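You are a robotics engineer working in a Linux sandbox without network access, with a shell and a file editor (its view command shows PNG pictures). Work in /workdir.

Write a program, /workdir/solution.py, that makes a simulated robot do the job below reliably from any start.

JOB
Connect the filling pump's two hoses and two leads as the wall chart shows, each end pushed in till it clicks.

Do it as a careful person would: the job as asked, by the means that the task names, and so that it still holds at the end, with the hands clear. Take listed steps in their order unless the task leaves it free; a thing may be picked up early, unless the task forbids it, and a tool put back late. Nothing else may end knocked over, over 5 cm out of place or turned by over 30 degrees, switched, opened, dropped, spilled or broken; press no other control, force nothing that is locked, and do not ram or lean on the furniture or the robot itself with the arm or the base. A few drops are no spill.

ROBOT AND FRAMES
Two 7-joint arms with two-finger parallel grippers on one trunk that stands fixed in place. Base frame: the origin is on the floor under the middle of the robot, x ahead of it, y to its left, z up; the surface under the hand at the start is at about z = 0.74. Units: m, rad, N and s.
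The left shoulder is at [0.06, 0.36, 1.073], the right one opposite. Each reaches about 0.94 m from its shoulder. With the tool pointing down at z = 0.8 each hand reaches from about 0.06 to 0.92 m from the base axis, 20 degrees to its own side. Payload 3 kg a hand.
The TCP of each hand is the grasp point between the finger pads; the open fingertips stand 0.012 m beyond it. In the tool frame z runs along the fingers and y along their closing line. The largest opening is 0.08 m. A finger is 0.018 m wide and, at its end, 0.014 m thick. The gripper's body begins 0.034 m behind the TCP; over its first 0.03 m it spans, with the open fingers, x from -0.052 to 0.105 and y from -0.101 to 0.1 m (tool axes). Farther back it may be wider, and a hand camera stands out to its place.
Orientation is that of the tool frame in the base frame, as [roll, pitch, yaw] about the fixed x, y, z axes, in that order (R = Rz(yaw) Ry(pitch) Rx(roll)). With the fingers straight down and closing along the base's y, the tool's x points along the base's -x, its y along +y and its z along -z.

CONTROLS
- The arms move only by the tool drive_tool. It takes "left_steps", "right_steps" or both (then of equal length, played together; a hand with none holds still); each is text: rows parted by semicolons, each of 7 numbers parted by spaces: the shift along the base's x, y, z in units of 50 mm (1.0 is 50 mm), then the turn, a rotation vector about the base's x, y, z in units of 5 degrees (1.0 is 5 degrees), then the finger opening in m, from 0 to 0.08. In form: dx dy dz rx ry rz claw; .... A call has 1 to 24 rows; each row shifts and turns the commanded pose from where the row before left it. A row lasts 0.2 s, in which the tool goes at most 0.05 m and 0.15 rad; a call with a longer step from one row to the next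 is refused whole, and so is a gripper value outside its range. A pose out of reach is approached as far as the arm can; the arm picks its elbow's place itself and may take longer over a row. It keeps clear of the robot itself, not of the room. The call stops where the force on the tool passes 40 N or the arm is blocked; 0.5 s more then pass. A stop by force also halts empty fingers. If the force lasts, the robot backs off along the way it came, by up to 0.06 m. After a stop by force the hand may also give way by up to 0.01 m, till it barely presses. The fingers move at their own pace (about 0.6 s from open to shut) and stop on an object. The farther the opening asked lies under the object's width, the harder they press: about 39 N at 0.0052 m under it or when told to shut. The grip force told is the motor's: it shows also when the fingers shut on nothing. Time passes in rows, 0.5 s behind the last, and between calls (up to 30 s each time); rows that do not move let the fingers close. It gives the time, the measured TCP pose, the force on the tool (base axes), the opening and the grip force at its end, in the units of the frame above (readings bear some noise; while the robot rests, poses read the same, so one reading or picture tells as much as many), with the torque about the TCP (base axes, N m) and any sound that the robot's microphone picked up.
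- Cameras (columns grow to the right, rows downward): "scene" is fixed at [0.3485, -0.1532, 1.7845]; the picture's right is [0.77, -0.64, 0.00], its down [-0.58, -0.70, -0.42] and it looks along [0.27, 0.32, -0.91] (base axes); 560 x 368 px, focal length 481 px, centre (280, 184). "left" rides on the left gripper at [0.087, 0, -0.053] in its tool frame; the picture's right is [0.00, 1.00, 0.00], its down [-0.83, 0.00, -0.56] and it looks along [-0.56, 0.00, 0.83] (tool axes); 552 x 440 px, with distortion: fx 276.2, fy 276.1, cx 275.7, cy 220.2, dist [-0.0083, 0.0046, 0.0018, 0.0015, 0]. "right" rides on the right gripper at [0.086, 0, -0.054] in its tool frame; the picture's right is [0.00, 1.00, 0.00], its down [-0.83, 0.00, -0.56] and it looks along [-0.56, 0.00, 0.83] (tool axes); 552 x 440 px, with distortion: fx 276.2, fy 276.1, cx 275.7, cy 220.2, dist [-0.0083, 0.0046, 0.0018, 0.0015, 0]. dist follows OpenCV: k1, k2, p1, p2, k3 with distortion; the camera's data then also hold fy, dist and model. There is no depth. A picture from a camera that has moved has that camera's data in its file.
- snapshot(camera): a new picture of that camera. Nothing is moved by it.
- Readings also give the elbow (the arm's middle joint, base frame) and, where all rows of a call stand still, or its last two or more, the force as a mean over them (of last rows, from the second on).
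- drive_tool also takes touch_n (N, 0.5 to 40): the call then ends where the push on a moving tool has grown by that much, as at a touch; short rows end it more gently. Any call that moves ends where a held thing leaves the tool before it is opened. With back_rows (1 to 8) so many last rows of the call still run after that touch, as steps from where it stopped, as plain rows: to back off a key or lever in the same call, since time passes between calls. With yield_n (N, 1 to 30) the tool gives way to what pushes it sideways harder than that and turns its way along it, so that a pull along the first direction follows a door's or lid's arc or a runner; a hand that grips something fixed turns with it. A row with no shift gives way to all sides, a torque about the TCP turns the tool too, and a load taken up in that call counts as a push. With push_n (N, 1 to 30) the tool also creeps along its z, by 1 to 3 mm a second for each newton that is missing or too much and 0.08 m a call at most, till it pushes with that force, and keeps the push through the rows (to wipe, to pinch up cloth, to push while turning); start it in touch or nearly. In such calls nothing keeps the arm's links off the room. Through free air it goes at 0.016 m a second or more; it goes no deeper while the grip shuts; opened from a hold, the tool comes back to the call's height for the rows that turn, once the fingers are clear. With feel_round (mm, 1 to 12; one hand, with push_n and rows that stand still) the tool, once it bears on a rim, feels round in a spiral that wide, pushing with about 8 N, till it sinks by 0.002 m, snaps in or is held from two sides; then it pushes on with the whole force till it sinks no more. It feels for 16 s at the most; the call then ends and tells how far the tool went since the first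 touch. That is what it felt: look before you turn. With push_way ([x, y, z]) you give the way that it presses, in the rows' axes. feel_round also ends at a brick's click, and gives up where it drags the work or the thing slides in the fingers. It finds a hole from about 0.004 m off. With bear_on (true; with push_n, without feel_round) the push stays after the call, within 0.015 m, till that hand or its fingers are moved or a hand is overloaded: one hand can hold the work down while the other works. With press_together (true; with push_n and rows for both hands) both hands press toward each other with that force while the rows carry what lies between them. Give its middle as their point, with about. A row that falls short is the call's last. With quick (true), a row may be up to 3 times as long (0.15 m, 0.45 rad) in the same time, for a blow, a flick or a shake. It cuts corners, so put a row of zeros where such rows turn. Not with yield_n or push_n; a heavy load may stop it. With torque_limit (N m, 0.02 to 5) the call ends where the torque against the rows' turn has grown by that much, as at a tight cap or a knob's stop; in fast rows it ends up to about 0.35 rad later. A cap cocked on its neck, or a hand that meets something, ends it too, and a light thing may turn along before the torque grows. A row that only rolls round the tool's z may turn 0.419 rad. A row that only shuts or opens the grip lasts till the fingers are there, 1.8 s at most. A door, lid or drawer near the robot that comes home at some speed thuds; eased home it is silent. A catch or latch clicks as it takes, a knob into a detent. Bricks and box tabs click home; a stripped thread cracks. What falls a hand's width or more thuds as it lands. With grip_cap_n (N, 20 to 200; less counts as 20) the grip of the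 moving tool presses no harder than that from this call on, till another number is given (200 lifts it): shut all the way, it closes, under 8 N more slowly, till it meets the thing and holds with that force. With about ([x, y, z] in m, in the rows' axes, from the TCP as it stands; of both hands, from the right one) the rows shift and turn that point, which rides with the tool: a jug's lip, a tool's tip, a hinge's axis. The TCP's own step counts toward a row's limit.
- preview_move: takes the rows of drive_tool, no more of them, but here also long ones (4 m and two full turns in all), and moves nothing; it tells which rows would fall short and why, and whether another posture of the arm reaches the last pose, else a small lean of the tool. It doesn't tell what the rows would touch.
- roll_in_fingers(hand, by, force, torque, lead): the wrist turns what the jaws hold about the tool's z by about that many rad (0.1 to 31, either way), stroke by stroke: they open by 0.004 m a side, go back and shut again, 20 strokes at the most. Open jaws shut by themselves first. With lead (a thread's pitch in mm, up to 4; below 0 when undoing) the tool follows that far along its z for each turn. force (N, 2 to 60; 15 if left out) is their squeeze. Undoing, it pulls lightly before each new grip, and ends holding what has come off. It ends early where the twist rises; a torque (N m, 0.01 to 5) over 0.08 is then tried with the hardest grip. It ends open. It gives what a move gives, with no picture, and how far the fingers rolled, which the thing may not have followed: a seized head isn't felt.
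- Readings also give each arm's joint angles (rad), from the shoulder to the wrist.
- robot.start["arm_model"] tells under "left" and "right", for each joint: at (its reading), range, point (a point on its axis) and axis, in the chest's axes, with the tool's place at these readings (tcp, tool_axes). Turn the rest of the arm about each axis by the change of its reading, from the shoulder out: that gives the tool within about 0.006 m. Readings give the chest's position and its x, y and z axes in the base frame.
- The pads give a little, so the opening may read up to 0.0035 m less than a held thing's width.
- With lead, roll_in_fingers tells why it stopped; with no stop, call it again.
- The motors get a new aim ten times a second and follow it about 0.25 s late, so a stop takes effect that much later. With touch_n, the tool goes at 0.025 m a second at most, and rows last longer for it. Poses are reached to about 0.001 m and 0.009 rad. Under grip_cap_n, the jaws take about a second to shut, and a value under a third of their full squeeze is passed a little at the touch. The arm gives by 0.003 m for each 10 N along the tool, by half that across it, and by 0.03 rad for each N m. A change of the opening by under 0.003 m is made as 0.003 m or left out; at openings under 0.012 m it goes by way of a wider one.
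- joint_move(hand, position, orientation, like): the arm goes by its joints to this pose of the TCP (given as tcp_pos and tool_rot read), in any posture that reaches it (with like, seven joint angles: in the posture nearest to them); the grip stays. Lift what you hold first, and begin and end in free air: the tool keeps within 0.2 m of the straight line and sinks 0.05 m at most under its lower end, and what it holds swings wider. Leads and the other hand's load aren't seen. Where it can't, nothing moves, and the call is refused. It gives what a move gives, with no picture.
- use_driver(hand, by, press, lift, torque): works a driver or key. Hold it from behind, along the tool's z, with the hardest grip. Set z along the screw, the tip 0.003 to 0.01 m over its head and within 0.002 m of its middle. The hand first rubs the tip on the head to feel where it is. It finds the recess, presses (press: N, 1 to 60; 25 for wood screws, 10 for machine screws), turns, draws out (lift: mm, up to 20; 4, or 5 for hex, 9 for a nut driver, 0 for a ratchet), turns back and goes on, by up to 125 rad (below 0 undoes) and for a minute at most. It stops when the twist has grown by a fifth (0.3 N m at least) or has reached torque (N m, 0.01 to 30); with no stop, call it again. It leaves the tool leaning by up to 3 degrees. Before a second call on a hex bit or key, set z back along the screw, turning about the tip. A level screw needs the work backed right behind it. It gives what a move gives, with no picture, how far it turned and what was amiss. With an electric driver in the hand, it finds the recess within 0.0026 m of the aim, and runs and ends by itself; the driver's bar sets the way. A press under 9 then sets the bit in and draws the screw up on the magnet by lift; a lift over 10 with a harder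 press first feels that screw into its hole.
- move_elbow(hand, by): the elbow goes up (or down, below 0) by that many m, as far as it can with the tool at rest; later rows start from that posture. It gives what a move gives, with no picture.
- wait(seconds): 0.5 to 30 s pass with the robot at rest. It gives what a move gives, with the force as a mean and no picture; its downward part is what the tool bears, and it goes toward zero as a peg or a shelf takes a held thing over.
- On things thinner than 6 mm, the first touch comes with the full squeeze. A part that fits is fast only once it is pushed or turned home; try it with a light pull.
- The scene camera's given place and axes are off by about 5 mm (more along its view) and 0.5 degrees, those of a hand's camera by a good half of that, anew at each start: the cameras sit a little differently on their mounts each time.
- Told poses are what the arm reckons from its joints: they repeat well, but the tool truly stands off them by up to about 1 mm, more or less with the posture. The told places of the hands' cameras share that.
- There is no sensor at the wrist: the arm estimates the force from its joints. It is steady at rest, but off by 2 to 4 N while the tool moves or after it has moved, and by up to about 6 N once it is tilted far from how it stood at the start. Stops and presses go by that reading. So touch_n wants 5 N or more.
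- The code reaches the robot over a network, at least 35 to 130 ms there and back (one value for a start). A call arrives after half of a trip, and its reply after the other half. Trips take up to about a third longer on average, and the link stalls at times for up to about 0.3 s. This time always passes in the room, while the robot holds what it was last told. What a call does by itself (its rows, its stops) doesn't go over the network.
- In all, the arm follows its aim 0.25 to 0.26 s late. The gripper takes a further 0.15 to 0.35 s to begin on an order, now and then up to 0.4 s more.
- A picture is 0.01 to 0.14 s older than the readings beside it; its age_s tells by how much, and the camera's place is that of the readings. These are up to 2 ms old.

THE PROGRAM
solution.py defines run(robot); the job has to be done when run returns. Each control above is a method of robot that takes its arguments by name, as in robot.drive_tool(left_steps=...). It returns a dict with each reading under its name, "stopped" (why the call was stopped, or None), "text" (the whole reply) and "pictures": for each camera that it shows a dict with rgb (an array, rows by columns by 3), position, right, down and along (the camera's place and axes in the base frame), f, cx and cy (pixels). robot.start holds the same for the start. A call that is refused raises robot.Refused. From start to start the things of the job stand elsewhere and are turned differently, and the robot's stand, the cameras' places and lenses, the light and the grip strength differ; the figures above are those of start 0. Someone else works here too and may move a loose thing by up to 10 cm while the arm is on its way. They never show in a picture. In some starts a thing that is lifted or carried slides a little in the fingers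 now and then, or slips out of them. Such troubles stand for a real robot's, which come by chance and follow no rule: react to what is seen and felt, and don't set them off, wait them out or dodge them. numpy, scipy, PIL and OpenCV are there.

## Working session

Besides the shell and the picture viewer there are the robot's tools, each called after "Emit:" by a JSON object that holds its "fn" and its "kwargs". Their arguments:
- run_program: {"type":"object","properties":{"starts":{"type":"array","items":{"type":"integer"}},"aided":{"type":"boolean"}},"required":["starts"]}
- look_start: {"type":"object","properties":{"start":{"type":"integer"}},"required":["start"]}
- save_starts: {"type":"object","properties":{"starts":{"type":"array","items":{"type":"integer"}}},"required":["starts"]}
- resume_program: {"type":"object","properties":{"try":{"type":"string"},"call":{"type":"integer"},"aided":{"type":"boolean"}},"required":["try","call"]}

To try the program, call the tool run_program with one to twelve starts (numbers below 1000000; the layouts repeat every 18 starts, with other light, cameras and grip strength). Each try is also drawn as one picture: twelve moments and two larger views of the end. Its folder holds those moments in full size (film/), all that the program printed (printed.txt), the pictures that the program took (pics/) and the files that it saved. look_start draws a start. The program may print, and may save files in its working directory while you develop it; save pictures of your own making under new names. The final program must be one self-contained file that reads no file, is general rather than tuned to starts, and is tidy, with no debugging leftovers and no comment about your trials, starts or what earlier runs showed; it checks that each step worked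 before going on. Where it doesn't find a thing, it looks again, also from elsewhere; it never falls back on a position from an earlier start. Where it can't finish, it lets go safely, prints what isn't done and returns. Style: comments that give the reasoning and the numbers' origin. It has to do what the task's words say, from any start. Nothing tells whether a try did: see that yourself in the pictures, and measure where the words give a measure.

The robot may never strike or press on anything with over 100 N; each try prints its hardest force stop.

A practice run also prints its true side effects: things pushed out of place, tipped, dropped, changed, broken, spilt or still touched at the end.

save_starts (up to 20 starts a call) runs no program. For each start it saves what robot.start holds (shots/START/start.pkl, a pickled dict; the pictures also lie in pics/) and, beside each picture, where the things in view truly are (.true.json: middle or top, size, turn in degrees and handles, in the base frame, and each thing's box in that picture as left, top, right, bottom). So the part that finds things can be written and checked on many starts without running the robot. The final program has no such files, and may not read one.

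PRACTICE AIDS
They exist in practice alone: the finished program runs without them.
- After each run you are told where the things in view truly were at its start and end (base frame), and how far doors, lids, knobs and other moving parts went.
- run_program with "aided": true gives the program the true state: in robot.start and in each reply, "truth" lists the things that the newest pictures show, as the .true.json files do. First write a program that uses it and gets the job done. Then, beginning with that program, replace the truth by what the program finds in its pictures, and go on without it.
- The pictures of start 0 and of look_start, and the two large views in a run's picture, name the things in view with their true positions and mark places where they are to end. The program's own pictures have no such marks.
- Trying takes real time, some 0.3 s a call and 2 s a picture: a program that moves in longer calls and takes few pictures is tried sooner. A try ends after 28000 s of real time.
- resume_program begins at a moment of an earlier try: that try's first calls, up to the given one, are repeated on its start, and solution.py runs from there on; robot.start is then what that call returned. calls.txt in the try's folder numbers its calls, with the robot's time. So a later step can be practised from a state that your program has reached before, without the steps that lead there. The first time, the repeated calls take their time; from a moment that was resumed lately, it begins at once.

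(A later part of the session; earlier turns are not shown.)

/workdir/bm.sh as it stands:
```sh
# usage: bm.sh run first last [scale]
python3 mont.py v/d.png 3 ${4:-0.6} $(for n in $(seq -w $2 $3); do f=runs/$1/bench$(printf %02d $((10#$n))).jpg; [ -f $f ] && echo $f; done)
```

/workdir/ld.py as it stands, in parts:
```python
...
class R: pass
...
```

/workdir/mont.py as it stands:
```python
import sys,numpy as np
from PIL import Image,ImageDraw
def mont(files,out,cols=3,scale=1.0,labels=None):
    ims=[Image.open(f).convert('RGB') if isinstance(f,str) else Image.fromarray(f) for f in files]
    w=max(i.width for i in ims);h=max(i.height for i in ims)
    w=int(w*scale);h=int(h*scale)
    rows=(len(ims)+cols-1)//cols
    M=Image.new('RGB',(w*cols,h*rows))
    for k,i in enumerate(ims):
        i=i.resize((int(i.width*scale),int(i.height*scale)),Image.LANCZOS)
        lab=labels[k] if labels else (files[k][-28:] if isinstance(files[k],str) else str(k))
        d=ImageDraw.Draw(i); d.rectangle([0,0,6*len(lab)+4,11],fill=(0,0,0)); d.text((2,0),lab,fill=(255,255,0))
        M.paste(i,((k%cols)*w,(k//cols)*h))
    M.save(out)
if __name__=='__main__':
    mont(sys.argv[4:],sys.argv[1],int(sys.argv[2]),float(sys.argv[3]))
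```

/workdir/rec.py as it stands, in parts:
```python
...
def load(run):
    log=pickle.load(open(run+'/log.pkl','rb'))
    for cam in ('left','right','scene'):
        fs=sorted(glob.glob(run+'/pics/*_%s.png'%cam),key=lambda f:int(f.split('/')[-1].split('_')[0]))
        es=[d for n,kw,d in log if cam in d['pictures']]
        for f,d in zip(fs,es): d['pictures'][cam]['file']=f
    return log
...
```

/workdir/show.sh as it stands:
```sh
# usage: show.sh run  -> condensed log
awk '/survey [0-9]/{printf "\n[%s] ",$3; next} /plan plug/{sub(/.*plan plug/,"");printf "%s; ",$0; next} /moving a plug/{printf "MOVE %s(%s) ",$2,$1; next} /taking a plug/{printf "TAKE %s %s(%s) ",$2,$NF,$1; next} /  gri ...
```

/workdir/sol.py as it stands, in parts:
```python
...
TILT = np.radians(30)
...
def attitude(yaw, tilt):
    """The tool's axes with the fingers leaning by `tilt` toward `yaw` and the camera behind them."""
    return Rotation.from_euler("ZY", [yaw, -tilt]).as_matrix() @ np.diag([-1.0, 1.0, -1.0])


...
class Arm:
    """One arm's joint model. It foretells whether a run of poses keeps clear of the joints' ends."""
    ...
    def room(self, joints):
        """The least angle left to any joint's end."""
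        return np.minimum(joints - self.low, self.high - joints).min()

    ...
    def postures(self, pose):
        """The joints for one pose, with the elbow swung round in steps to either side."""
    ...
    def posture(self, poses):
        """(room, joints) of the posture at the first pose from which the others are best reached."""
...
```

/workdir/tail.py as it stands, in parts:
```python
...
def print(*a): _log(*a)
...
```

View /workdir/v/d.png

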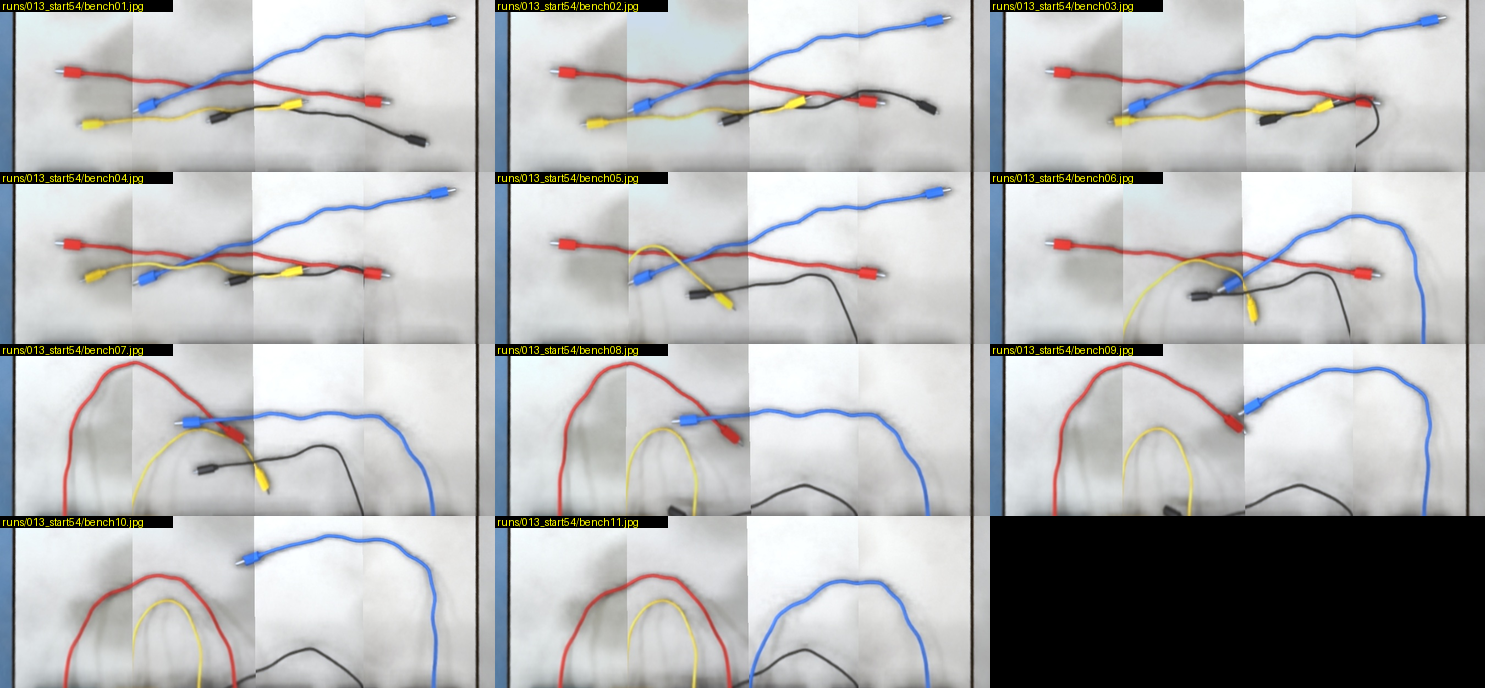

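```bash
cd /workdir; for s in 58 60; do echo "== $s"; sh show.sh 013_start$s | sed 's/aim([a-z0-9]*) p9:[-0-9.]* //g' | cut -c1-330; done; sh bm.sh 013_start58 1 22 0.42; python3 mont.py v/d.png 4 0.42 runs/013_start58/bench*.jpg; python3 mont.py v/e.png 4 0.42 runs/013_start60/bench*.jpg;  python3 mont.py v/f.png 4 0.42 runs/013_start61/bench*.jpg
```

```text
== 58
 16 !! move left short [-20.1 -0.6 53.9] at [595.2 440.4 861.9] stopped False 17 !! move left short [-33. -0.5 38.1] at [612.3 440.5 846.1] stopped False push 0.6905 True; 22 !! move left short [-19.2 0.3 51.7] at [602.1 291.3 859.7] stopped False push 0.7125 False; push 0.6959 True; push 0.7221 True; push 0.7207 True; push 0.72
[1] TAKE black DC(96) 105 PREVIEW {'stopped': None, 'text': 'every row is in reach', 'every row is in reach': '', 'pictures': {}} gy 103 tilt 30 open 21 b0.0 h 16.2 gap 12.1; p24:-25.7CLICK 
[2] [ 610.8 -110.9] yaw -83 fit 0.79 raised 7.5 to [556.7 -9. ]; MOVE yellow(142) 
[3] [559.8 -26.7] yaw -119 fit 0.74 raised 0.0 to [528.9 -59.1]; MOVE yellow(171) gy -160 tilt 8 open 31 b0.047 h 14.1 gap 2.7; 
[4] TAKE yellow SIGNAL(201) gy -78 tilt 30 open 27 b0.0 h 16.2 gap 12.1; p24:-26.1CLICK 
[5] TAKE black POWER(235) gy -70 tilt 30 open 27 b0.0 h 15.8 gap 12.1; p24:-25.1CLICK 
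[6] [577.3 433.2] yaw 92 fit 0.90 raised 0.0 to [596.7 411. ]; MOVE blue(270) gy 92 tilt 8 open 30 b0.0 h 14.1 gap 15.6; 
[7] TAKE blue OUTLET(300) gy 74 tilt 30 open 31 b0.0 h 16.3 gap 15.6; p24:-25.6CLICK 
[8] [ 564.6 -255.7] yaw -99 fit 0.85 raised 0.0 to [ 596.7 -204. ]; MOVE red(336) gy -99 tilt 8 open 30 b0.0 h 13.9 gap 15.6; 
[9] TAKE red INLET(366) gy -81 tilt 30 open 31 b0.0 h 16.1 gap 15.6; p24:-25.7CLICK 
[10] [520.4 102.2] yaw 98 fit 0.73 raised 0.0 to [551.4 60.5]; MOVE yellow(401) gy 106 tilt 8 open 20 b0.031 h 14.1 gap 2.3; 
[11] [485.4 111.3] yaw 126 fit 0.81 raised 0.0 to [576.5 -12.4]; MOVE yellow(432) gy -46 tilt 8 open 20 b0.031 h 14.3 gap 2.3; 
[12] [567.2 31.7] yaw 59 fit 0.75 raised 0.0 to [532.3 -82.9]; MOVE yellow(462) gy 75 tilt 8 open 20 b0.063 h 13.9 gap 2.3; 
[13] TAKE yellow SWITCH(492) gy 50 tilt 30 open 21 b0.0 h 15.8 gap 12.1; p24:-23.6CLICK 
[14] [561.3 80.3] yaw -94 fit 0.78 raised 0.0 to [561.7 166. ]; MOVE blue(527) gy -49 tilt 8 open 58 b0.0 h 14.1 gap 32.0; 
[15] [624. 170.5] yaw -50 fit 0.64 raised 0.0 to [534.5 181.3]; MOVE blue(557) gy -170 tilt 8 open 68 b0.047 h 14.1 gap 5.5; 
[16] [579.3 150.3] yaw -52 fit 0.80 raised 0.0 to [521.7 116. ]; MOVE blue(588) gy -97 tilt 8 open 58 b0.0 h 14.4 gap 32.0; 603 !! move left short [0. 0.4 1. ] at [521.7 116.4 799.1] stopped True 
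[17] [603.2 146.4] yaw -41 fit 0.70 raised 4.5 to [521.7 156. ]; MOVE blue(615) 
[18] [593.7 143.2] yaw -36 fit 0.71 raised 4.5 to [551.7 331. ]; MOVE blue(644) 
[19] [619. 97.3] yaw 43 fit 0.82 raised 4.5 to [526.7 91. ]; MOVE red(673) 680 !! move left short [ 1.5 -0.4 24.7] at [620.5 96.9 817.8] stopped True 
[20] [618.8 97.1] yaw 43 fit 0.80 raised 0.0 to [490.2 -46.3]; MOVE red(695) gy 55 tilt 8 open 16 b0.111 h None gap 16.0; 
[21] [618.6 97.1] yaw 42 fit 0.80 raised 0.0 to [ 487.2 -117.1]; MOVE red(718) gy 46 tilt 8 open 22 b0.127 h 14.1 gap 5.1; 
[22] 748 Stopped: no plug can be reached 750 Not done: the blue hose is not in pump IN. 750 Not done: the red hose is not in pump OUT. 
== 60
push 0.7562 False; 23 !! move left short [-9.1 0.2 25.4] at [645.2 391.7 833.4] stopped False push 0.7586 False; push 0.7721 True; push 0.7468 True; push 0.7719 True; push 0.7717 True; push 0.7720 True; push 0.7719 True; 
[1] TAKE black DC(98) 107 PREVIEW {'stopped': None, 'text': 'every row is in reach', 'every row is in reach': '', 'pictures': {}} gy 77 tilt 30 open 27 b0.0 h 16.0 gap 12.0; p24:-27.1CLICK 
[2] [676.1 -98.8] yaw -92 fit 0.91 raised 0.0 to [ 646.9 -138.2]; MOVE yellow(145) gy -47 tilt 8 open 53 b0.0 h 13.9 gap 12.0; 
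[3] TAKE yellow SIGNAL(175) gy -52 tilt 30 open 27 b0.0 h 16.0 gap 12.0; p24:-27.1CLICK 
[4] [686.9 4.8] yaw -66 fit 0.83 raised 0.0 to [570.8 -44. ]; MOVE red(210) gy -66 tilt 26 open 22 b0.047 h 15.9 gap 5.1; 
[5] [583.9 -89.9] yaw -75 fit 0.88 raised 0.0 to [ 591.9 -143.2]; MOVE red(240) gy -75 tilt 8 open 30 b0.0 h 14.2 gap 15.6; 
[6] TAKE red INLET(270) gy -68 tilt 30 open 31 b0.0 h 15.8 gap 15.6; p24:-29.9 rock:-25.6CLICK 
[7] TAKE blue OUTLET(305) gy 114 tilt 30 open 31 b0.0 h 15.8 gap 16.8; p24:-24.4CLICK 
[8] [542.2 161.5] yaw -103 fit 0.59 raised 7.5 to [646.9 296.8]; MOVE black(339) 
[9] [542.2 161.6] yaw -102 fit 0.59 raised 7.5 to [636.9 326.8]; MOVE black(361) 
[10] [542.2 163.5] yaw -103 fit 0.59 raised 7.5 to [646.9 236.8]; MOVE black(383) 
[11] [544.6 162.7] yaw -118 fit 0.59 raised 7.5 to [611.9 346.8]; MOVE black(405) 415 !! move left short [ 2. -0.3 5.5] at [545.5 161.9 767. ] stopped True 
[12] [544.4 161.5] yaw -117 fit 0.59 raised 7.5 to [641.9 356.8]; MOVE black(427) 
[13] [525. 140.1] yaw 126 fit 0.83 raised 4.5 to [611.9 131.8]; MOVE yellow(449) 
[14] [524.9 140.9] yaw 124 fit 0.83 raised 7.5 to [616.9 101.8]; MOVE yellow(471) 
[15] [525.4 141.7] yaw 122 fit 0.82 raised 4.5 to [641.9 136.8]; MOVE yellow(493) 
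[16] [526. 143.2] yaw 121 fit 0.81 raised 7.5 to [646.9 106.8]; MOVE yellow(515) 
[17] [526. 142.9] yaw 113 fit 0.82 raised 7.5 to [631.9 166.8]; MOVE yellow(537) 
[18] [592.3 219.6] yaw -56 fit 0.88 raised 0.0 to [646.9 236.8]; MOVE blue(559) gy -31 tilt 8 open 42 b0.0 h 14.2 gap 15.9; 
[19] [543.1 165.4] yaw -106 fit 0.65 raised 0.0 to [560.8 535.3]; MOVE black(589) gy -106 tilt 8 open 20 b0.167 h None gap 20.1; 
[20] [545.2 165.1] yaw -105 fit 0.61 raised 0.0 to [587.7 560.9]; MOVE black(612) gy -105 tilt 8 open 20 b0.183 h 14.2 gap 3.0; 
[21] TAKE black POWER(643) gy -110 tilt 30 open 27 b0.0 h 14.8 gap 12.0; p24:-26.7CLICK 
[22] TAKE yellow SWITCH(677) gy 145 tilt 30 open 29 b0.0 h 16.0 gap 12.6; p24:-28.2CLICK 
[23] [610.4 270.7] yaw -41 fit 0.85 raised 7.5 to [566.9 381.8]; MOVE blue(712) 
[24] TAKE blue IN(741) gy -47 tilt 30 open 31 b0.0 h 15.9 gap 15.9; p24:-24.9CLICK 
[25] [552.9 319.1] yaw 99 fit 0.79 raised 0.0 to [591.9 191.8]; MOVE red(776) gy 99 tilt 8 open 30 b0.0 h 14.0 gap 15.6; 
[26] [593.4 196.7] yaw 58 fit 0.77 raised 0.0 to [611.9 161.8]; MOVE red(806) gy 58 tilt 8 open 30 b0.0 h 13.9 gap 16.5; 
[27] [579.1 196.3] yaw 61 fit 0.91 raised 0.0 to [621.9 191.8]; MOVE red(836) gy 61 tilt 8 open 30 b0.0 h 14.1 gap 16.5; 
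[28] TAKE red OUT(866) gy 58 tilt 30 open 31 b0.0 h 16.0 gap 16.8; p24:-29.5 rock:-28.6 912 Traceback (most recent call last): File "solution.py", line 1307, in run try: _run(r) ~~~~^^^ File "solution.py", line 1232, in run job.work() ~~~~~~~~^^ File "solution.py", line 736, in work self.next_step() ~~~~~~~~~~~~~~^^ File "soluti
```

View /workdir/v/d.png

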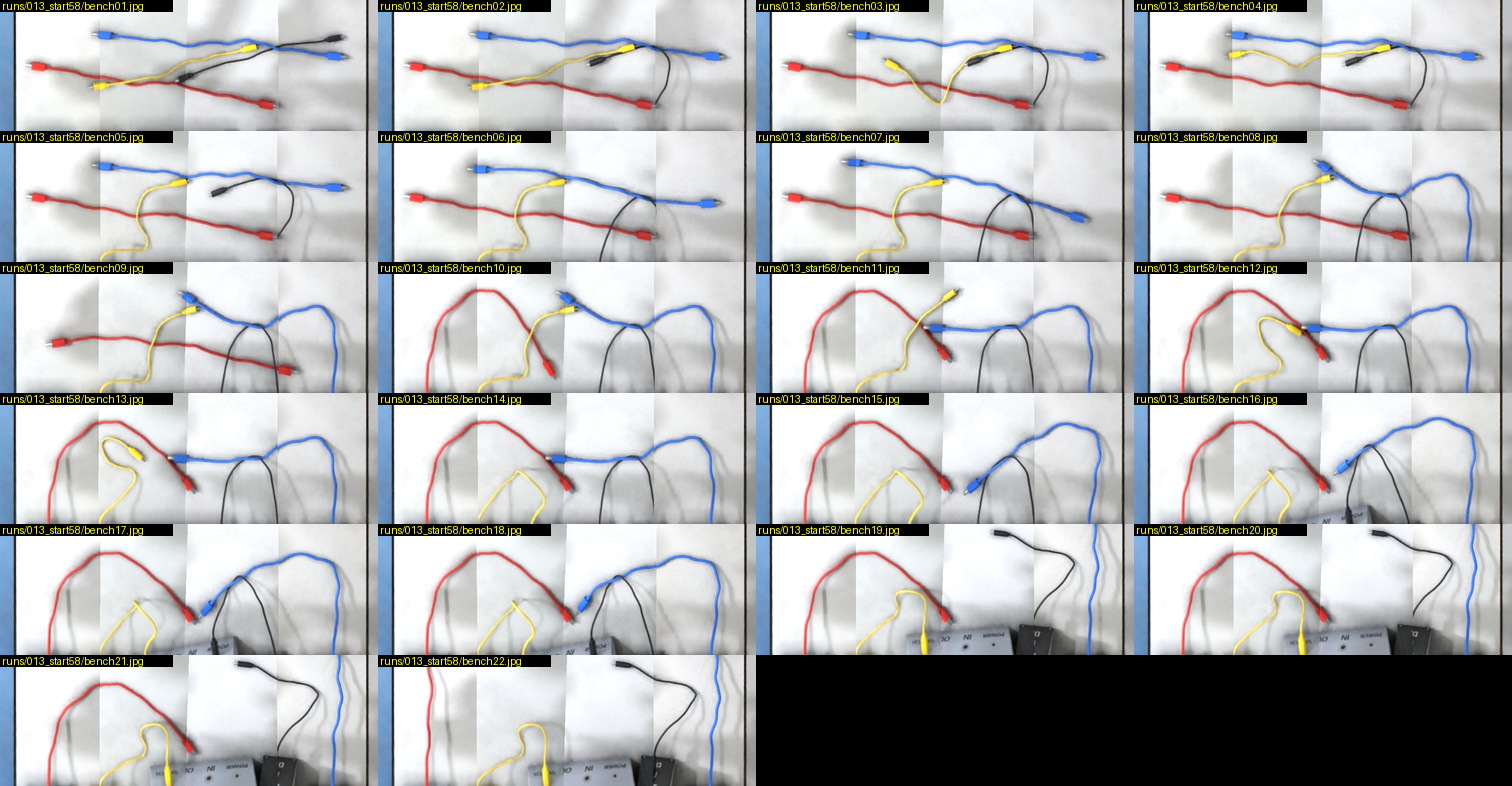

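View /workdir/v/e.png

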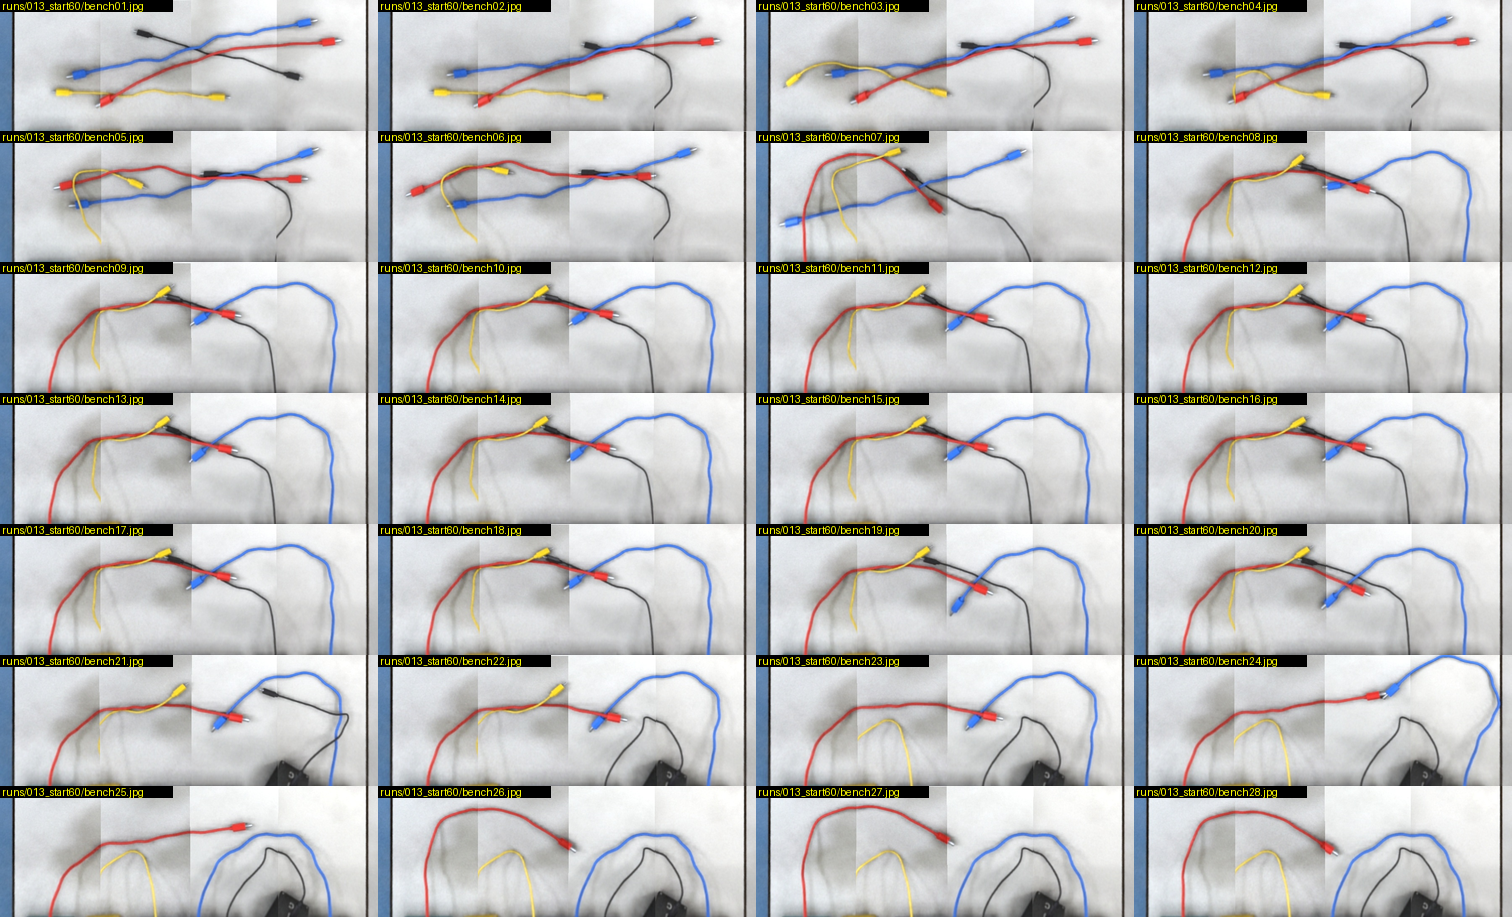

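View /workdir/v/f.png

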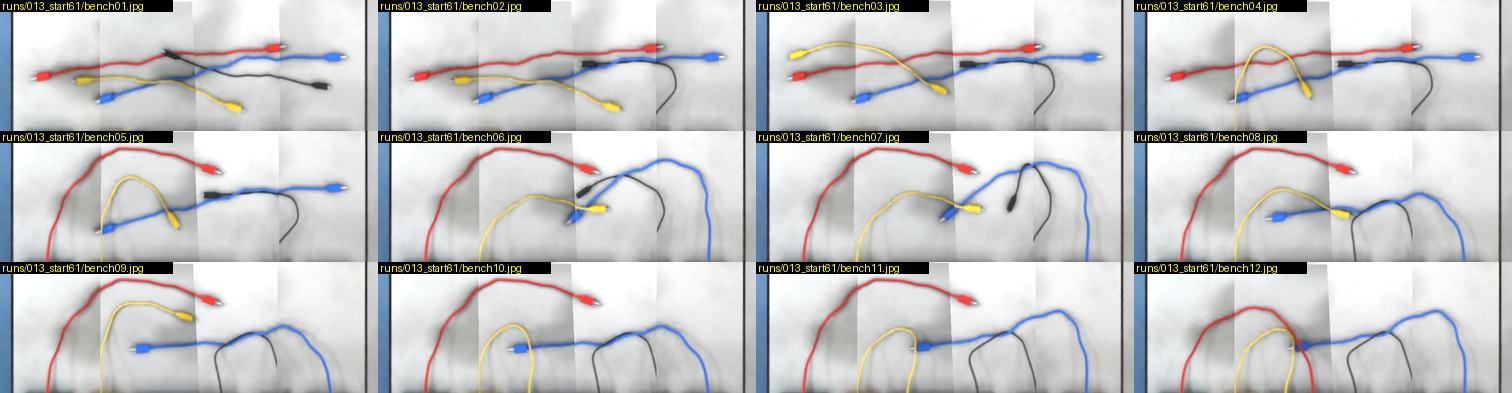

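```bash
cd /workdir; cat ld.py calls.py rec.py; cat t7.py | head -40; python3 calls.py 013_start54 26 32; grep -n "aim\|push 9\|push 24\|rock\|grasp" runs/013_start56/dev.txt | tail -16;  grep -n "aim\|push 9\|push 24\|rock\|grasp" runs/013_start60/dev.txt | tail -12
```

```text
from sol import *
import rec
np.set_printoptions(precision=3,suppress=True,linewidth=190)
class R: pass
def job_at(run,call,log=None):
    """Job with the survey that ended at `call`."""
    log=log or rec.load(run); r=R(); r.start=log[0][2]; j=Job(r); S=[]
    for h in j.hands:
        ps=[d for n,k,d in log[1:] if h.name in d['pictures']][:4]
        h.lens_offset=lens_offset([View(rec.pic(d,h.name),np.zeros(3)) for d in ps])
    off={h.name:h.lens_offset for h in j.hands}
    ids=[i for i in range(call) if log[i][0]=='snapshot'][-4:]
    V=[View(rec.pic(log[i][2]),off[log[i][1]['camera']]) for i in ids]
    return j,V,log
import sys,rec,numpy as np
log=rec.load('runs/'+sys.argv[1]); a,b=int(sys.argv[2]),int(sys.argv[3])
for i in range(a,min(b,len(log))):
    n,k,d=log[i]
    if n=='snapshot': continue
    h='left' if 'left_steps' in k or k.get('hand')=='left' else 'right'
    if 'refused' in d: print(i,n,'REFUSED',d['refused'][:200]); continue
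    print(i,n[:5],h[0],np.round(np.array(d[h+'_tcp_pos'])*1e3),np.round(np.degrees(d[h+'_tool_rot'])),'F',np.round(d[h+'_ft_force']),'gap %.1f'%(d[h+'_finger_gap']*1e3),k.get('touch_n',''),(d['stopped'] or '')[:110],*[l[:60] for l in d['text'].splitlines() if l.startswith('heard')])
# development only: records every reply so that perception can be replayed offline
import pickle,glob,numpy as np
from PIL import Image
class Rec:
    def __init__(s,robot):
        s._r=robot; s.start=robot.start; s.Refused=robot.Refused; s.log=[]; s.truth={}; s._add('start',{},robot.start)
    def _add(s,n,kw,r):
        d={k:v for k,v in r.items() if k!='pictures'}
        d['pictures']={c:{k:v for k,v in p.items() if k!='rgb'} for c,p in r.get('pictures',{}).items()}
        s.log.append((n,kw,d))
        for nm in {t['name'] for t in r.get('truth',[])}: s.truth[nm]=[t for t in r['truth'] if t['name']==nm]
    def save(s): pickle.dump(s.log,open('log.pkl','wb'))
    def __getattr__(s,n):
        f=getattr(s._r,n)
        def g(**kw):
            try: r=f(**kw)
            except s.Refused as e:
                s.log.append((n,kw,{'refused':str(e),'pictures':{}})); raise
            s._add(n,kw,r); return r
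        return g
def load(run):
    log=pickle.load(open(run+'/log.pkl','rb'))
    for cam in ('left','right','scene'):
        fs=sorted(glob.glob(run+'/pics/*_%s.png'%cam),key=lambda f:int(f.split('/')[-1].split('_')[0]))
        es=[d for n,kw,d in log if cam in d['pictures']]
        for f,d in zip(fs,es): d['pictures'][cam]['file']=f
    return log
def pic(d,cam=None):
    cam=cam or next(iter(d['pictures'])); p=dict(d['pictures'][cam]); p['rgb']=np.array(Image.open(p['file']).convert('RGB')); return p
class Replay:
    class Refused(Exception): pass
    def __init__(s,run):
        s.log=load(run); s.i=0; s.start=s._out(s.log[0][2])
    def _out(s,d):
        d=dict(d); d['pictures']={c:pic(d,c) for c in d['pictures']}; return d
    def __getattr__(s,n):
        def g(**kw):
            s.i+=1; m,k,d=s.log[s.i]
            assert m==n,('diverged',s.i,m,n)
            if 'refused' in d: raise s.Refused(d['refused'])
            return s._out(d)
        return g
from sol import *
import rec,time
np.set_printoptions(precision=3,suppress=True,linewidth=190)
class R: pass
for s in range(18,27):
    log=rec.load(f'runs/009_start{s}'); r=R(); r.start=log[0][2]; j=Job(r); V=[];S=[]
    for h in('left','right'):
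        ps=[rec.pic(d,h) for n,k,d in log[1:] if h in d['pictures']]
        off=lens_offset([View(p,np.zeros(3)) for p in ps[:4]]); V+=[View(p,off) for p in ps[4:]]; S+=[View(p,off) for p in ps[:4]]
    j.face_views=S; j.find_sockets(); j.face_x=.771 if s in(21,24,25) else .721; j.middle_y=np.mean([d.middle[1] for d in j.devices])
    for so in j.sockets: so.place[0]=j.face_x
    j.bench=Bench(V,j.cords,j.face_x,j.middle_y)
    for m in j.bench.maps.values(): m[-45:]=0
    t0=time.time(); print(s,end=' ')
    j.relocate=lambda h,poses,g,p:print('move',h.name[0],'yaw %.0f'%np.degrees(g.yaw),g.behind,g.raised,p.centre[:2],poses[-1][0][:2],end=' | ')
    for c in j.cords:
        p=j.loose_plug(c); print(c.colour,end=' ')
        if p is None: print('NONE',end=' | '); continue
        pl=j.plan_connection(p)
        if pl: print('direct',pl[0].name[0],end=' | ')
        elif not j.try_to_move(p): print('STUCK',end=' | ')
    print('%.1f'%(time.time()-t0))
26 drive r [ 360. -520. 1060.] [ 180.    0. -180.] F [1. 0. 1.] gap 30.4  
27 drive l [ 543.  312. 1010.] [-180.   42.  180.] F [-0.  1.  1.] gap 80.0  
28 drive l [601. 312. 866.] [-180.   42. -180.] F [-3. -0.  0.] gap 30.4  
29 drive l [614. 312. 852.] [180.  41. 180.] F [-1.  0.  0.] gap 30.4  
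30 drive l [686. 312. 852.] [180.  41. 180.] F [-2. -1. -1.] gap 30.4 14 
31 drive l [702. 312. 852.] [180.  41. 180.] F [-2. -1.  0.] gap 30.4 14 
18: 101       push 9 to face -33.4 stopped False click False gap 11.9
19: 102       push 24 to face -27.4 stopped False click True gap 11.9
28: 156    grasp r yaw -72 fit 0.57 front [ 26.7   0.  -10.2] gap 12.3 err along/side/z [ 3.5 -0.4 -2. ] tilt 79 z 8 -> 79 z 8
29: 164    aim hole-survey [-1.  -0.7 -0.7] true-believed [-3.   0.8  2.4] true z-790 2 tilt 79
30: 165       push 9 to face -36.9 stopped True click False gap 12.3
31: 170    aim hole-survey [-1.  -0.7 -0.7] true-believed [-2.4 -0.1  2.7] true z-790 1 tilt 79
32: 171       push 9 to face -37.1 stopped True click False gap 12.3
33: 176    aim hole-survey [-1.  -0.7 -0.7] true-believed [-3.3  0.8  2.4] true z-790 2 tilt 79
34: 177       push 9 to face -36.9 stopped True click False gap 12.3
35: 182    aim hole-survey [-1.  -0.7 -0.7] true-believed [-3.   0.   2.8] true z-790 4 tilt 79
36: 183       push 9 to face -34.6 stopped False click False gap 12.3
37: 184       push 24 to face -32.5 stopped True click False gap 12.3
38: 185       rock 24 to face -32.0 click False gap 12.3 False
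56:    if hand.move(home + 0.007 * X + offset * Y, step=0.002, touch_n=24) or hand.rock(24) or hand.rock(32):
59:    c=_rk(s,f); _log('      rock',f,'to face %.1f'%((s.position[0]-_J[0].face_x)*1e3),'click',c,'gap %.1f'%(s.gap*1e3),s.stopped); return c
60:  File "solution.py", line 304, in rock
149: 894       push 9 to face -40.4 stopped True click False gap 16.8
150: 898    aim hole-survey [-1.   1.2 -0.3] true-believed [-3.6  0.4  2.6] true z-790 2 tilt 93
151: 899       push 9 to face -39.9 stopped True click False gap 16.8
152: 904    aim hole-survey [-1.   1.2 -0.3] true-believed [-3.3  0.2  2.1] true z-790 5 tilt 93
153: 905       push 9 to face -40.2 stopped True click False gap 16.8
154: 908    aim hole-survey [-1.   1.2 -0.3] true-believed [-3.7 -0.4  2.1] true z-790 -1 tilt 93
155: 909       push 9 to face -36.7 stopped False click False gap 16.8
156: 910       push 24 to face -29.5 stopped True click False gap 16.8
157: 911       rock 24 to face -28.6 click False gap 16.8 False
175:    if hand.move(home + 0.007 * X + offset * Y, step=0.002, touch_n=24) or hand.rock(24) or hand.rock(32):
178:    c=_rk(s,f); _log('      rock',f,'to face %.1f'%((s.position[0]-_J[0].face_x)*1e3),'click',c,'gap %.1f'%(s.gap*1e3),s.stopped); return c
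179:  File "solution.py", line 304, in rock
```

```bash
cd /workdir; cat > t21.py <<'E'
from ld import *
log=rec.load('runs/013_start54'); r=R(); r.start=log[0][2]; A={h:Arm(r.start,h) for h in('left','right')}
print(A['left'].low,A['left'].high)
for i in range(14,52):
    n,k,d=log[i]
    if 'left_steps' in k or k.get('hand')=='left':
        print(i,n[:5],np.array(d['left_tcp_pos']),np.array(d['left_joint angles']),np.array(d['left_elbow']),k.get('like') and np.array(k['like']),[l for l in d['text'].splitlines() if not l.startswith(('left_','right_','time','chest'))][:2])
for h,ys in(('left',(-.1,.1,.3,.45)),('right',(.2,0,-.2))):
  for z in(1.15,1.34):
    for x in(.48,.58):
      print(h,z,x,[[round(A[h].posture([(np.array([x,y,z]),attitude(np.radians(yaw),TILT))])[0],2) for yaw in(-110,-60,0,60,110)] for y in ys])
E
python3 t21.py | sed 's/np.float64//g; s/[()]//g'
```

```text
[-2.862 -1.728 -2.862  0.105 -2.862 -0.576 -3.648] [2.862 1.728 2.862 3.037 2.862 3.124 2.077]
27 drive [0.543 0.312 1.01 ] [-0.44  -0.223  0.508  2.813 -0.206 -0.211  0.316] [0.077 0.324 1.397] None ["left joints allow a turn about the tool's z of: [5.236, -3.142]"]
28 drive [0.601 0.312 0.866] [ 0.393  0.424 -0.279  2.585  0.016 -0.574  0.169] [0.256 0.303 1.328] None ['left hand out of reach, approached as far as the arm can: row 4 row 4: joint 6 at its end 1 is at the shoulder; short by 0.018 m and 0.0 rad', "left joints allow a turn about the tool's z of: [4.014, -2.094]"]
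29 drive [0.614 0.312 0.852] [ 0.332  0.482 -0.213  2.527  0.051 -0.571  0.129] [0.272 0.306 1.316] None ['left hand out of reach, approached as far as the arm can: row 1 row 1: joint 6 at its end 1 is at the shoulder; short by 0.019 m and 0.0 rad', "left joints allow a turn about the tool's z of: [3.84, -2.094]"]
30 drive [0.686 0.312 0.852] [ 0.276  0.576 -0.19   2.292  0.012 -0.435  0.143] [0.295 0.31  1.294] None ["left joints allow a turn about the tool's z of: [4.887, -2.967]"]
31 drive [0.702 0.312 0.852] [ 0.265  0.6   -0.183  2.239  0.007 -0.407  0.145] [0.301 0.31  1.288] None ["left joints allow a turn about the tool's z of: [4.887, -3.142]"]
32 drive [0.652 0.312 0.851] [ 0.3    0.531 -0.199  2.407  0.033 -0.504  0.134] [0.284 0.308 1.305] None ["left joints allow a turn about the tool's z of: [4.538, -2.618]"]
33 drive [0.543 0.312 1.009] [ 0.318 -0.129  0.051  2.667  1.218 -0.253 -0.925] [0.097 0.343 1.397] None ["left joints allow a turn about the tool's z of: [5.236, -3.142]"]
34 drive [0.55  0.446 1.011] [ 0.745 -0.257 -0.81   2.733  0.628 -0.18  -0.782] [0.082 0.421 1.393] None ["left joints allow a turn about the tool's z of: [6.109, -5.061]"]
35 drive [0.624 0.447 0.831] [ 2.648 -0.578 -2.852  2.456 -0.087 -0.571 -0.216] [0.281 0.453 1.295] None ['left hand out of reach, approached as far as the arm can: row 5 row 5: joint 3, 6 at its end 1 is at the shoulder; short by 0.023 m and 0.017 rad', "left joints allow a turn about the tool's z of: [3.316, -2.618]"]
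36 drive [0.659 0.447 0.807] [ 2.627 -0.703 -2.787  2.314  0.019 -0.548 -0.344] [0.304 0.465 1.264] None ["left joints allow a turn about the tool's z of: [3.316, -2.793]"]
37 drive [0.707 0.448 0.807] [ 2.531 -0.819 -2.578  2.131  0.368 -0.475 -0.745] [0.313 0.484 1.238] None ["left joints allow a turn about the tool's z of: [3.316, -3.316]", "stopped in row 19 left hand: the force on the tool changed by as much as was asked; the commanded pose now lies on the row's line, as far along as the tool got"]
38 drive [0.657 0.447 0.808] [ 2.429 -0.775 -2.527  2.307  0.279 -0.572 -0.691] [0.295 0.5   1.252] None ["left joints allow a turn about the tool's z of: [3.316, -2.793]"]
39 drive [0.551 0.447 1.01 ] [ 0.609 -0.229 -0.869  2.768 -0.195 -0.185 -0.108] [0.08  0.423 1.393] None ["left joints allow a turn about the tool's z of: [6.109, -5.061]"]
40 drive [0.567 0.311 1.01 ] [-0.332 -0.127  0.567  2.716  0.527 -0.211 -0.298] [0.102 0.327 1.395] None ["left joints allow a turn about the tool's z of: [5.236, -3.142]"]
41 drive [0.644 0.312 0.82 ] [-2.773 -0.627  2.857  2.395 -0.056 -0.576  0.255] [0.301 0.292 1.282] None ['left hand out of reach, approached as far as the arm can: row 5 row 5: joint 3, 6 at its end 1 is at the shoulder; short by 0.012 m and 0.017 rad', "left joints allow a turn about the tool's z of: [3.84, -1.745]"]
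42 drive [0.676 0.311 0.807] [-2.758 -0.714  2.81   2.269 -0.147 -0.543  0.363] [0.317 0.286 1.261] None ["left joints allow a turn about the tool's z of: [4.363, -1.745]"]
43 drive [0.707 0.311 0.807] [-2.609 -0.822  2.562  2.124 -0.492 -0.51   0.798] [0.323 0.258 1.238] None ["left joints allow a turn about the tool's z of: [4.712, -1.745]", "stopped in row 14 left hand: the force on the tool changed by as much as was asked; the commanded pose now lies on the row's line, as far along as the tool got"]
44 drive [0.658 0.312 0.808] [-2.782 -0.682  2.85   2.334 -0.096 -0.581  0.3  ] [0.312 0.29  1.268] None ["left joints allow a turn about the tool's z of: [4.014, -1.745]"]
45 drive [0.566 0.312 1.009] [-1.747  0.099  2.124  2.536  1.41  -0.325 -1.169] [0.131 0.361 1.392] None ["left joints allow a turn about the tool's z of: [2.443, -3.316]"]
46 joint [0.573 0.104 1.01 ] [ 2.016  0.435 -1.489  2.496  0.134 -0.003  0.538] [0.074 0.199 1.357] [ 2.017  0.427 -1.495  2.498  0.102 -0.007  0.564] []
47 drive [0.652 0.105 0.809] [ 1.084  0.84  -0.627  2.171  0.096 -0.337  0.675] [0.234 0.135 1.234] None ["left joints allow a turn about the tool's z of: [5.76, -2.618]"]
48 drive [0.683 0.106 0.808] [ 0.997  0.862 -0.592  2.07   0.054 -0.29   0.656] [0.253 0.146 1.226] None ["left joints allow a turn about the tool's z of: [5.934, -2.967]"]
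49 drive [0.707 0.104 0.806] [ 0.937  0.89  -0.562  1.981  0.038 -0.243  0.648] [0.267 0.153 1.218] None ["left joints allow a turn about the tool's z of: [6.109, -3.142]", "stopped in row 12 left hand: the force on the tool changed by as much as was asked; the commanded pose now lies on the row's line, as far along as the tool got"]
50 drive [0.657 0.105 0.808] [ 1.058  0.84  -0.609  2.154  0.094 -0.33   0.654] [0.239 0.139 1.234] None ["left joints allow a turn about the tool's z of: [5.76, -2.793]"]
51 drive [0.574 0.105 1.009] [ 2.009  0.443 -1.468  2.494  0.227 -0.012  0.466] [0.073 0.195 1.355] None ["left joints allow a turn about the tool's z of: [5.236, -2.443]"]
left 1.15 0.48 [[1.19, 0.94, 0.88, 0.28, 0.26], [0.87, 0.59, 0.6, 0.31, 0.3], [0.82, 0.51, 0.35, 0.5, 0.34], [0.96, 0.65, 0.37, 0.51, 0.32]]
left 1.15 0.58 [[1.38, 1.22, 1.02, 0.26, 0], [1.2, 0.87, 0.84, 0.26, 0.26], [1.15, 0.8, 0.61, 0.51, 0.29], [1.29, 0.91, 0.63, 0.79, 0.61]]
left 1.34 0.48 [[1.21, 1.4, 1.09, 0, 0], [1.37, 1.06, 1.07, 0.35, 0.29], [1.21, 1.0, 0.85, 0.64, 0.38], [1.03, 1.14, 0.86, 1.0, 0.27]]
left 1.34 0.58 [[0.38, 1.19, 1.03, 0, 0], [1.16, 1.33, 1.3, 0.47, 0], [1.18, 1.27, 1.08, 0.74, 0.28], [0.97, 1.41, 1.09, 0.99, 0.26]]
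right 1.15 0.48 [[0, 0.26, 0.85, 1.2, 1.42], [0.34, 0.29, 0.82, 0.73, 0.99], [0.37, 0.25, 0.44, 0.51, 0.81]]
right 1.15 0.58 [[0, 0, 0.98, 1.31, 1.01], [0.24, 0.3, 1.05, 1.01, 1.33], [0.32, 0.37, 0.69, 0.8, 1.14]]
right 1.34 0.48 [[0, 0, 0.82, 1.2, 0.76], [0, 0.27, 1.2, 1.18, 1.43], [0.26, 0.48, 0.93, 1.0, 1.33]]
right 1.34 0.58 [[0, 0, 0, 0.65, 0], [0, 0.41, 1.33, 1.45, 0.98], [0.27, 0.59, 1.15, 1.26, 1.23]]
```

```bash
cd /workdir; cat > t21.py <<'E'
from ld import *
log=rec.load('runs/013_start54'); r=R(); r.start=log[0][2]; A={h:Arm(r.start,h) for h in('left','right')}
for h,y in(('left',.44),('left',.31),('left',.1),('right',.1),('right',.31),('right',-.09),('right',-.22)):
  print(h,y)
  for t in(42,38,34,30):
    print('  ',t,[round(max([A[h].room(j) for j in A[h].postures((np.array([x,y,.808]),attitude(0,np.radians(t))))],default=-1),2) for x in(.58,.6,.62,.64,.66,.68,.71)])
import glob,json
for f in sorted(glob.glob('runs/009_start*'))+sorted(glob.glob('runs/013_start6*')):
    l=[x for x in open(f+'/dev.txt') if ' push ' in x and '->' in x] if glob.glob(f+'/dev.txt') else []
    seen={}
    for x in l:
        n=' '.join(x.split()[2:-4]); seen.setdefault(n,x.split()[-4])
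    print(f,seen)
E
python3 t21.py | sed 's/np.float64//g; s/[()]//g'
```

```text
left 0.44
   42 [-0.14, -0.1, -0.06, -0.02, 0.02, 0.06, 0.12]
   38 [-0.04, 0.0, 0.04, 0.08, 0.12, 0.16, 0.22]
   34 [0.07, 0.11, 0.15, 0.19, 0.23, 0.27, 0.33]
   30 [0.19, 0.22, 0.26, 0.3, 0.33, 0.93, 0.9]
left 0.31
   42 [-0.17, -0.13, -0.08, -0.04, -0.0, 0.04, 0.1]
   38 [-0.06, -0.02, 0.02, 0.06, 0.1, 0.15, 0.21]
   34 [0.05, 0.09, 0.13, 0.17, 0.21, 0.25, 0.31]
   30 [0.17, 0.21, 0.25, 0.28, 0.32, 0.37, 0.84]
left 0.1
   42 [0.16, 0.19, 0.21, 0.23, 0.26, 0.29, 0.33]
   38 [0.24, 0.26, 0.29, 0.31, 0.34, 0.67, 0.65]
   34 [0.32, 0.34, 0.72, 0.71, 0.71, 0.68, 0.7]
   30 [0.77, 0.72, 0.77, 0.74, 0.74, 0.75, 0.75]
right 0.1
   42 [0.63, 0.64, 0.64, 0.65, 0.68, 0.71, 0.67]
   38 [0.67, 0.69, 0.69, 0.71, 0.74, 0.76, 0.71]
   34 [0.73, 0.74, 0.75, 0.78, 0.81, 0.79, 0.75]
   30 [0.78, 0.8, 0.82, 0.84, 0.84, 0.8, 0.74]
right 0.31
   42 [0.48, 0.39, -1, -1, -1, -1, -1]
   38 [0.46, 0.36, -1, -1, -1, -1, -1]
   34 [0.45, 0.3, -1, -1, -1, -1, -1]
   30 [0.42, -1, -1, -1, -1, -1, -1]
right -0.09
   42 [0.19, 0.21, 0.23, 0.25, 0.28, 0.31, 0.58]
   38 [0.26, 0.28, 0.3, 0.33, 0.64, 0.61, 0.61]
   34 [0.34, 0.36, 0.71, 0.66, 0.72, 0.67, 0.68]
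   30 [0.76, 0.74, 0.77, 0.71, 0.77, 0.73, 0.77]
right -0.22
   42 [-0.06, -0.03, 0.01, 0.04, 0.08, 0.11, 0.17]
   38 [0.03, 0.07, 0.1, 0.14, 0.17, 0.21, 0.27]
   34 [0.13, 0.17, 0.2, 0.24, 0.27, 0.31, 0.78]
   30 [0.24, 0.27, 0.31, 0.34, 0.8, 0.82, 0.79]
runs/009_start18 {}
runs/009_start19 {}
runs/009_start20 {}
runs/009_start21 {}
runs/009_start22 {}
runs/009_start23 {}
runs/009_start24 {}
runs/009_start25 {}
runs/009_start26 {}
runs/013_start60 {'can': '0.6925', '12 V unit': '0.7240', 'nozzle': '0.7330', 'pump': '0.7435', 'start box': '0.7465'}
runs/013_start61 {'start box': '0.7180', 'nozzle': '0.7195', 'can': '0.7225', 'pump': '0.7300', '12 V unit': '0.7720'}
```

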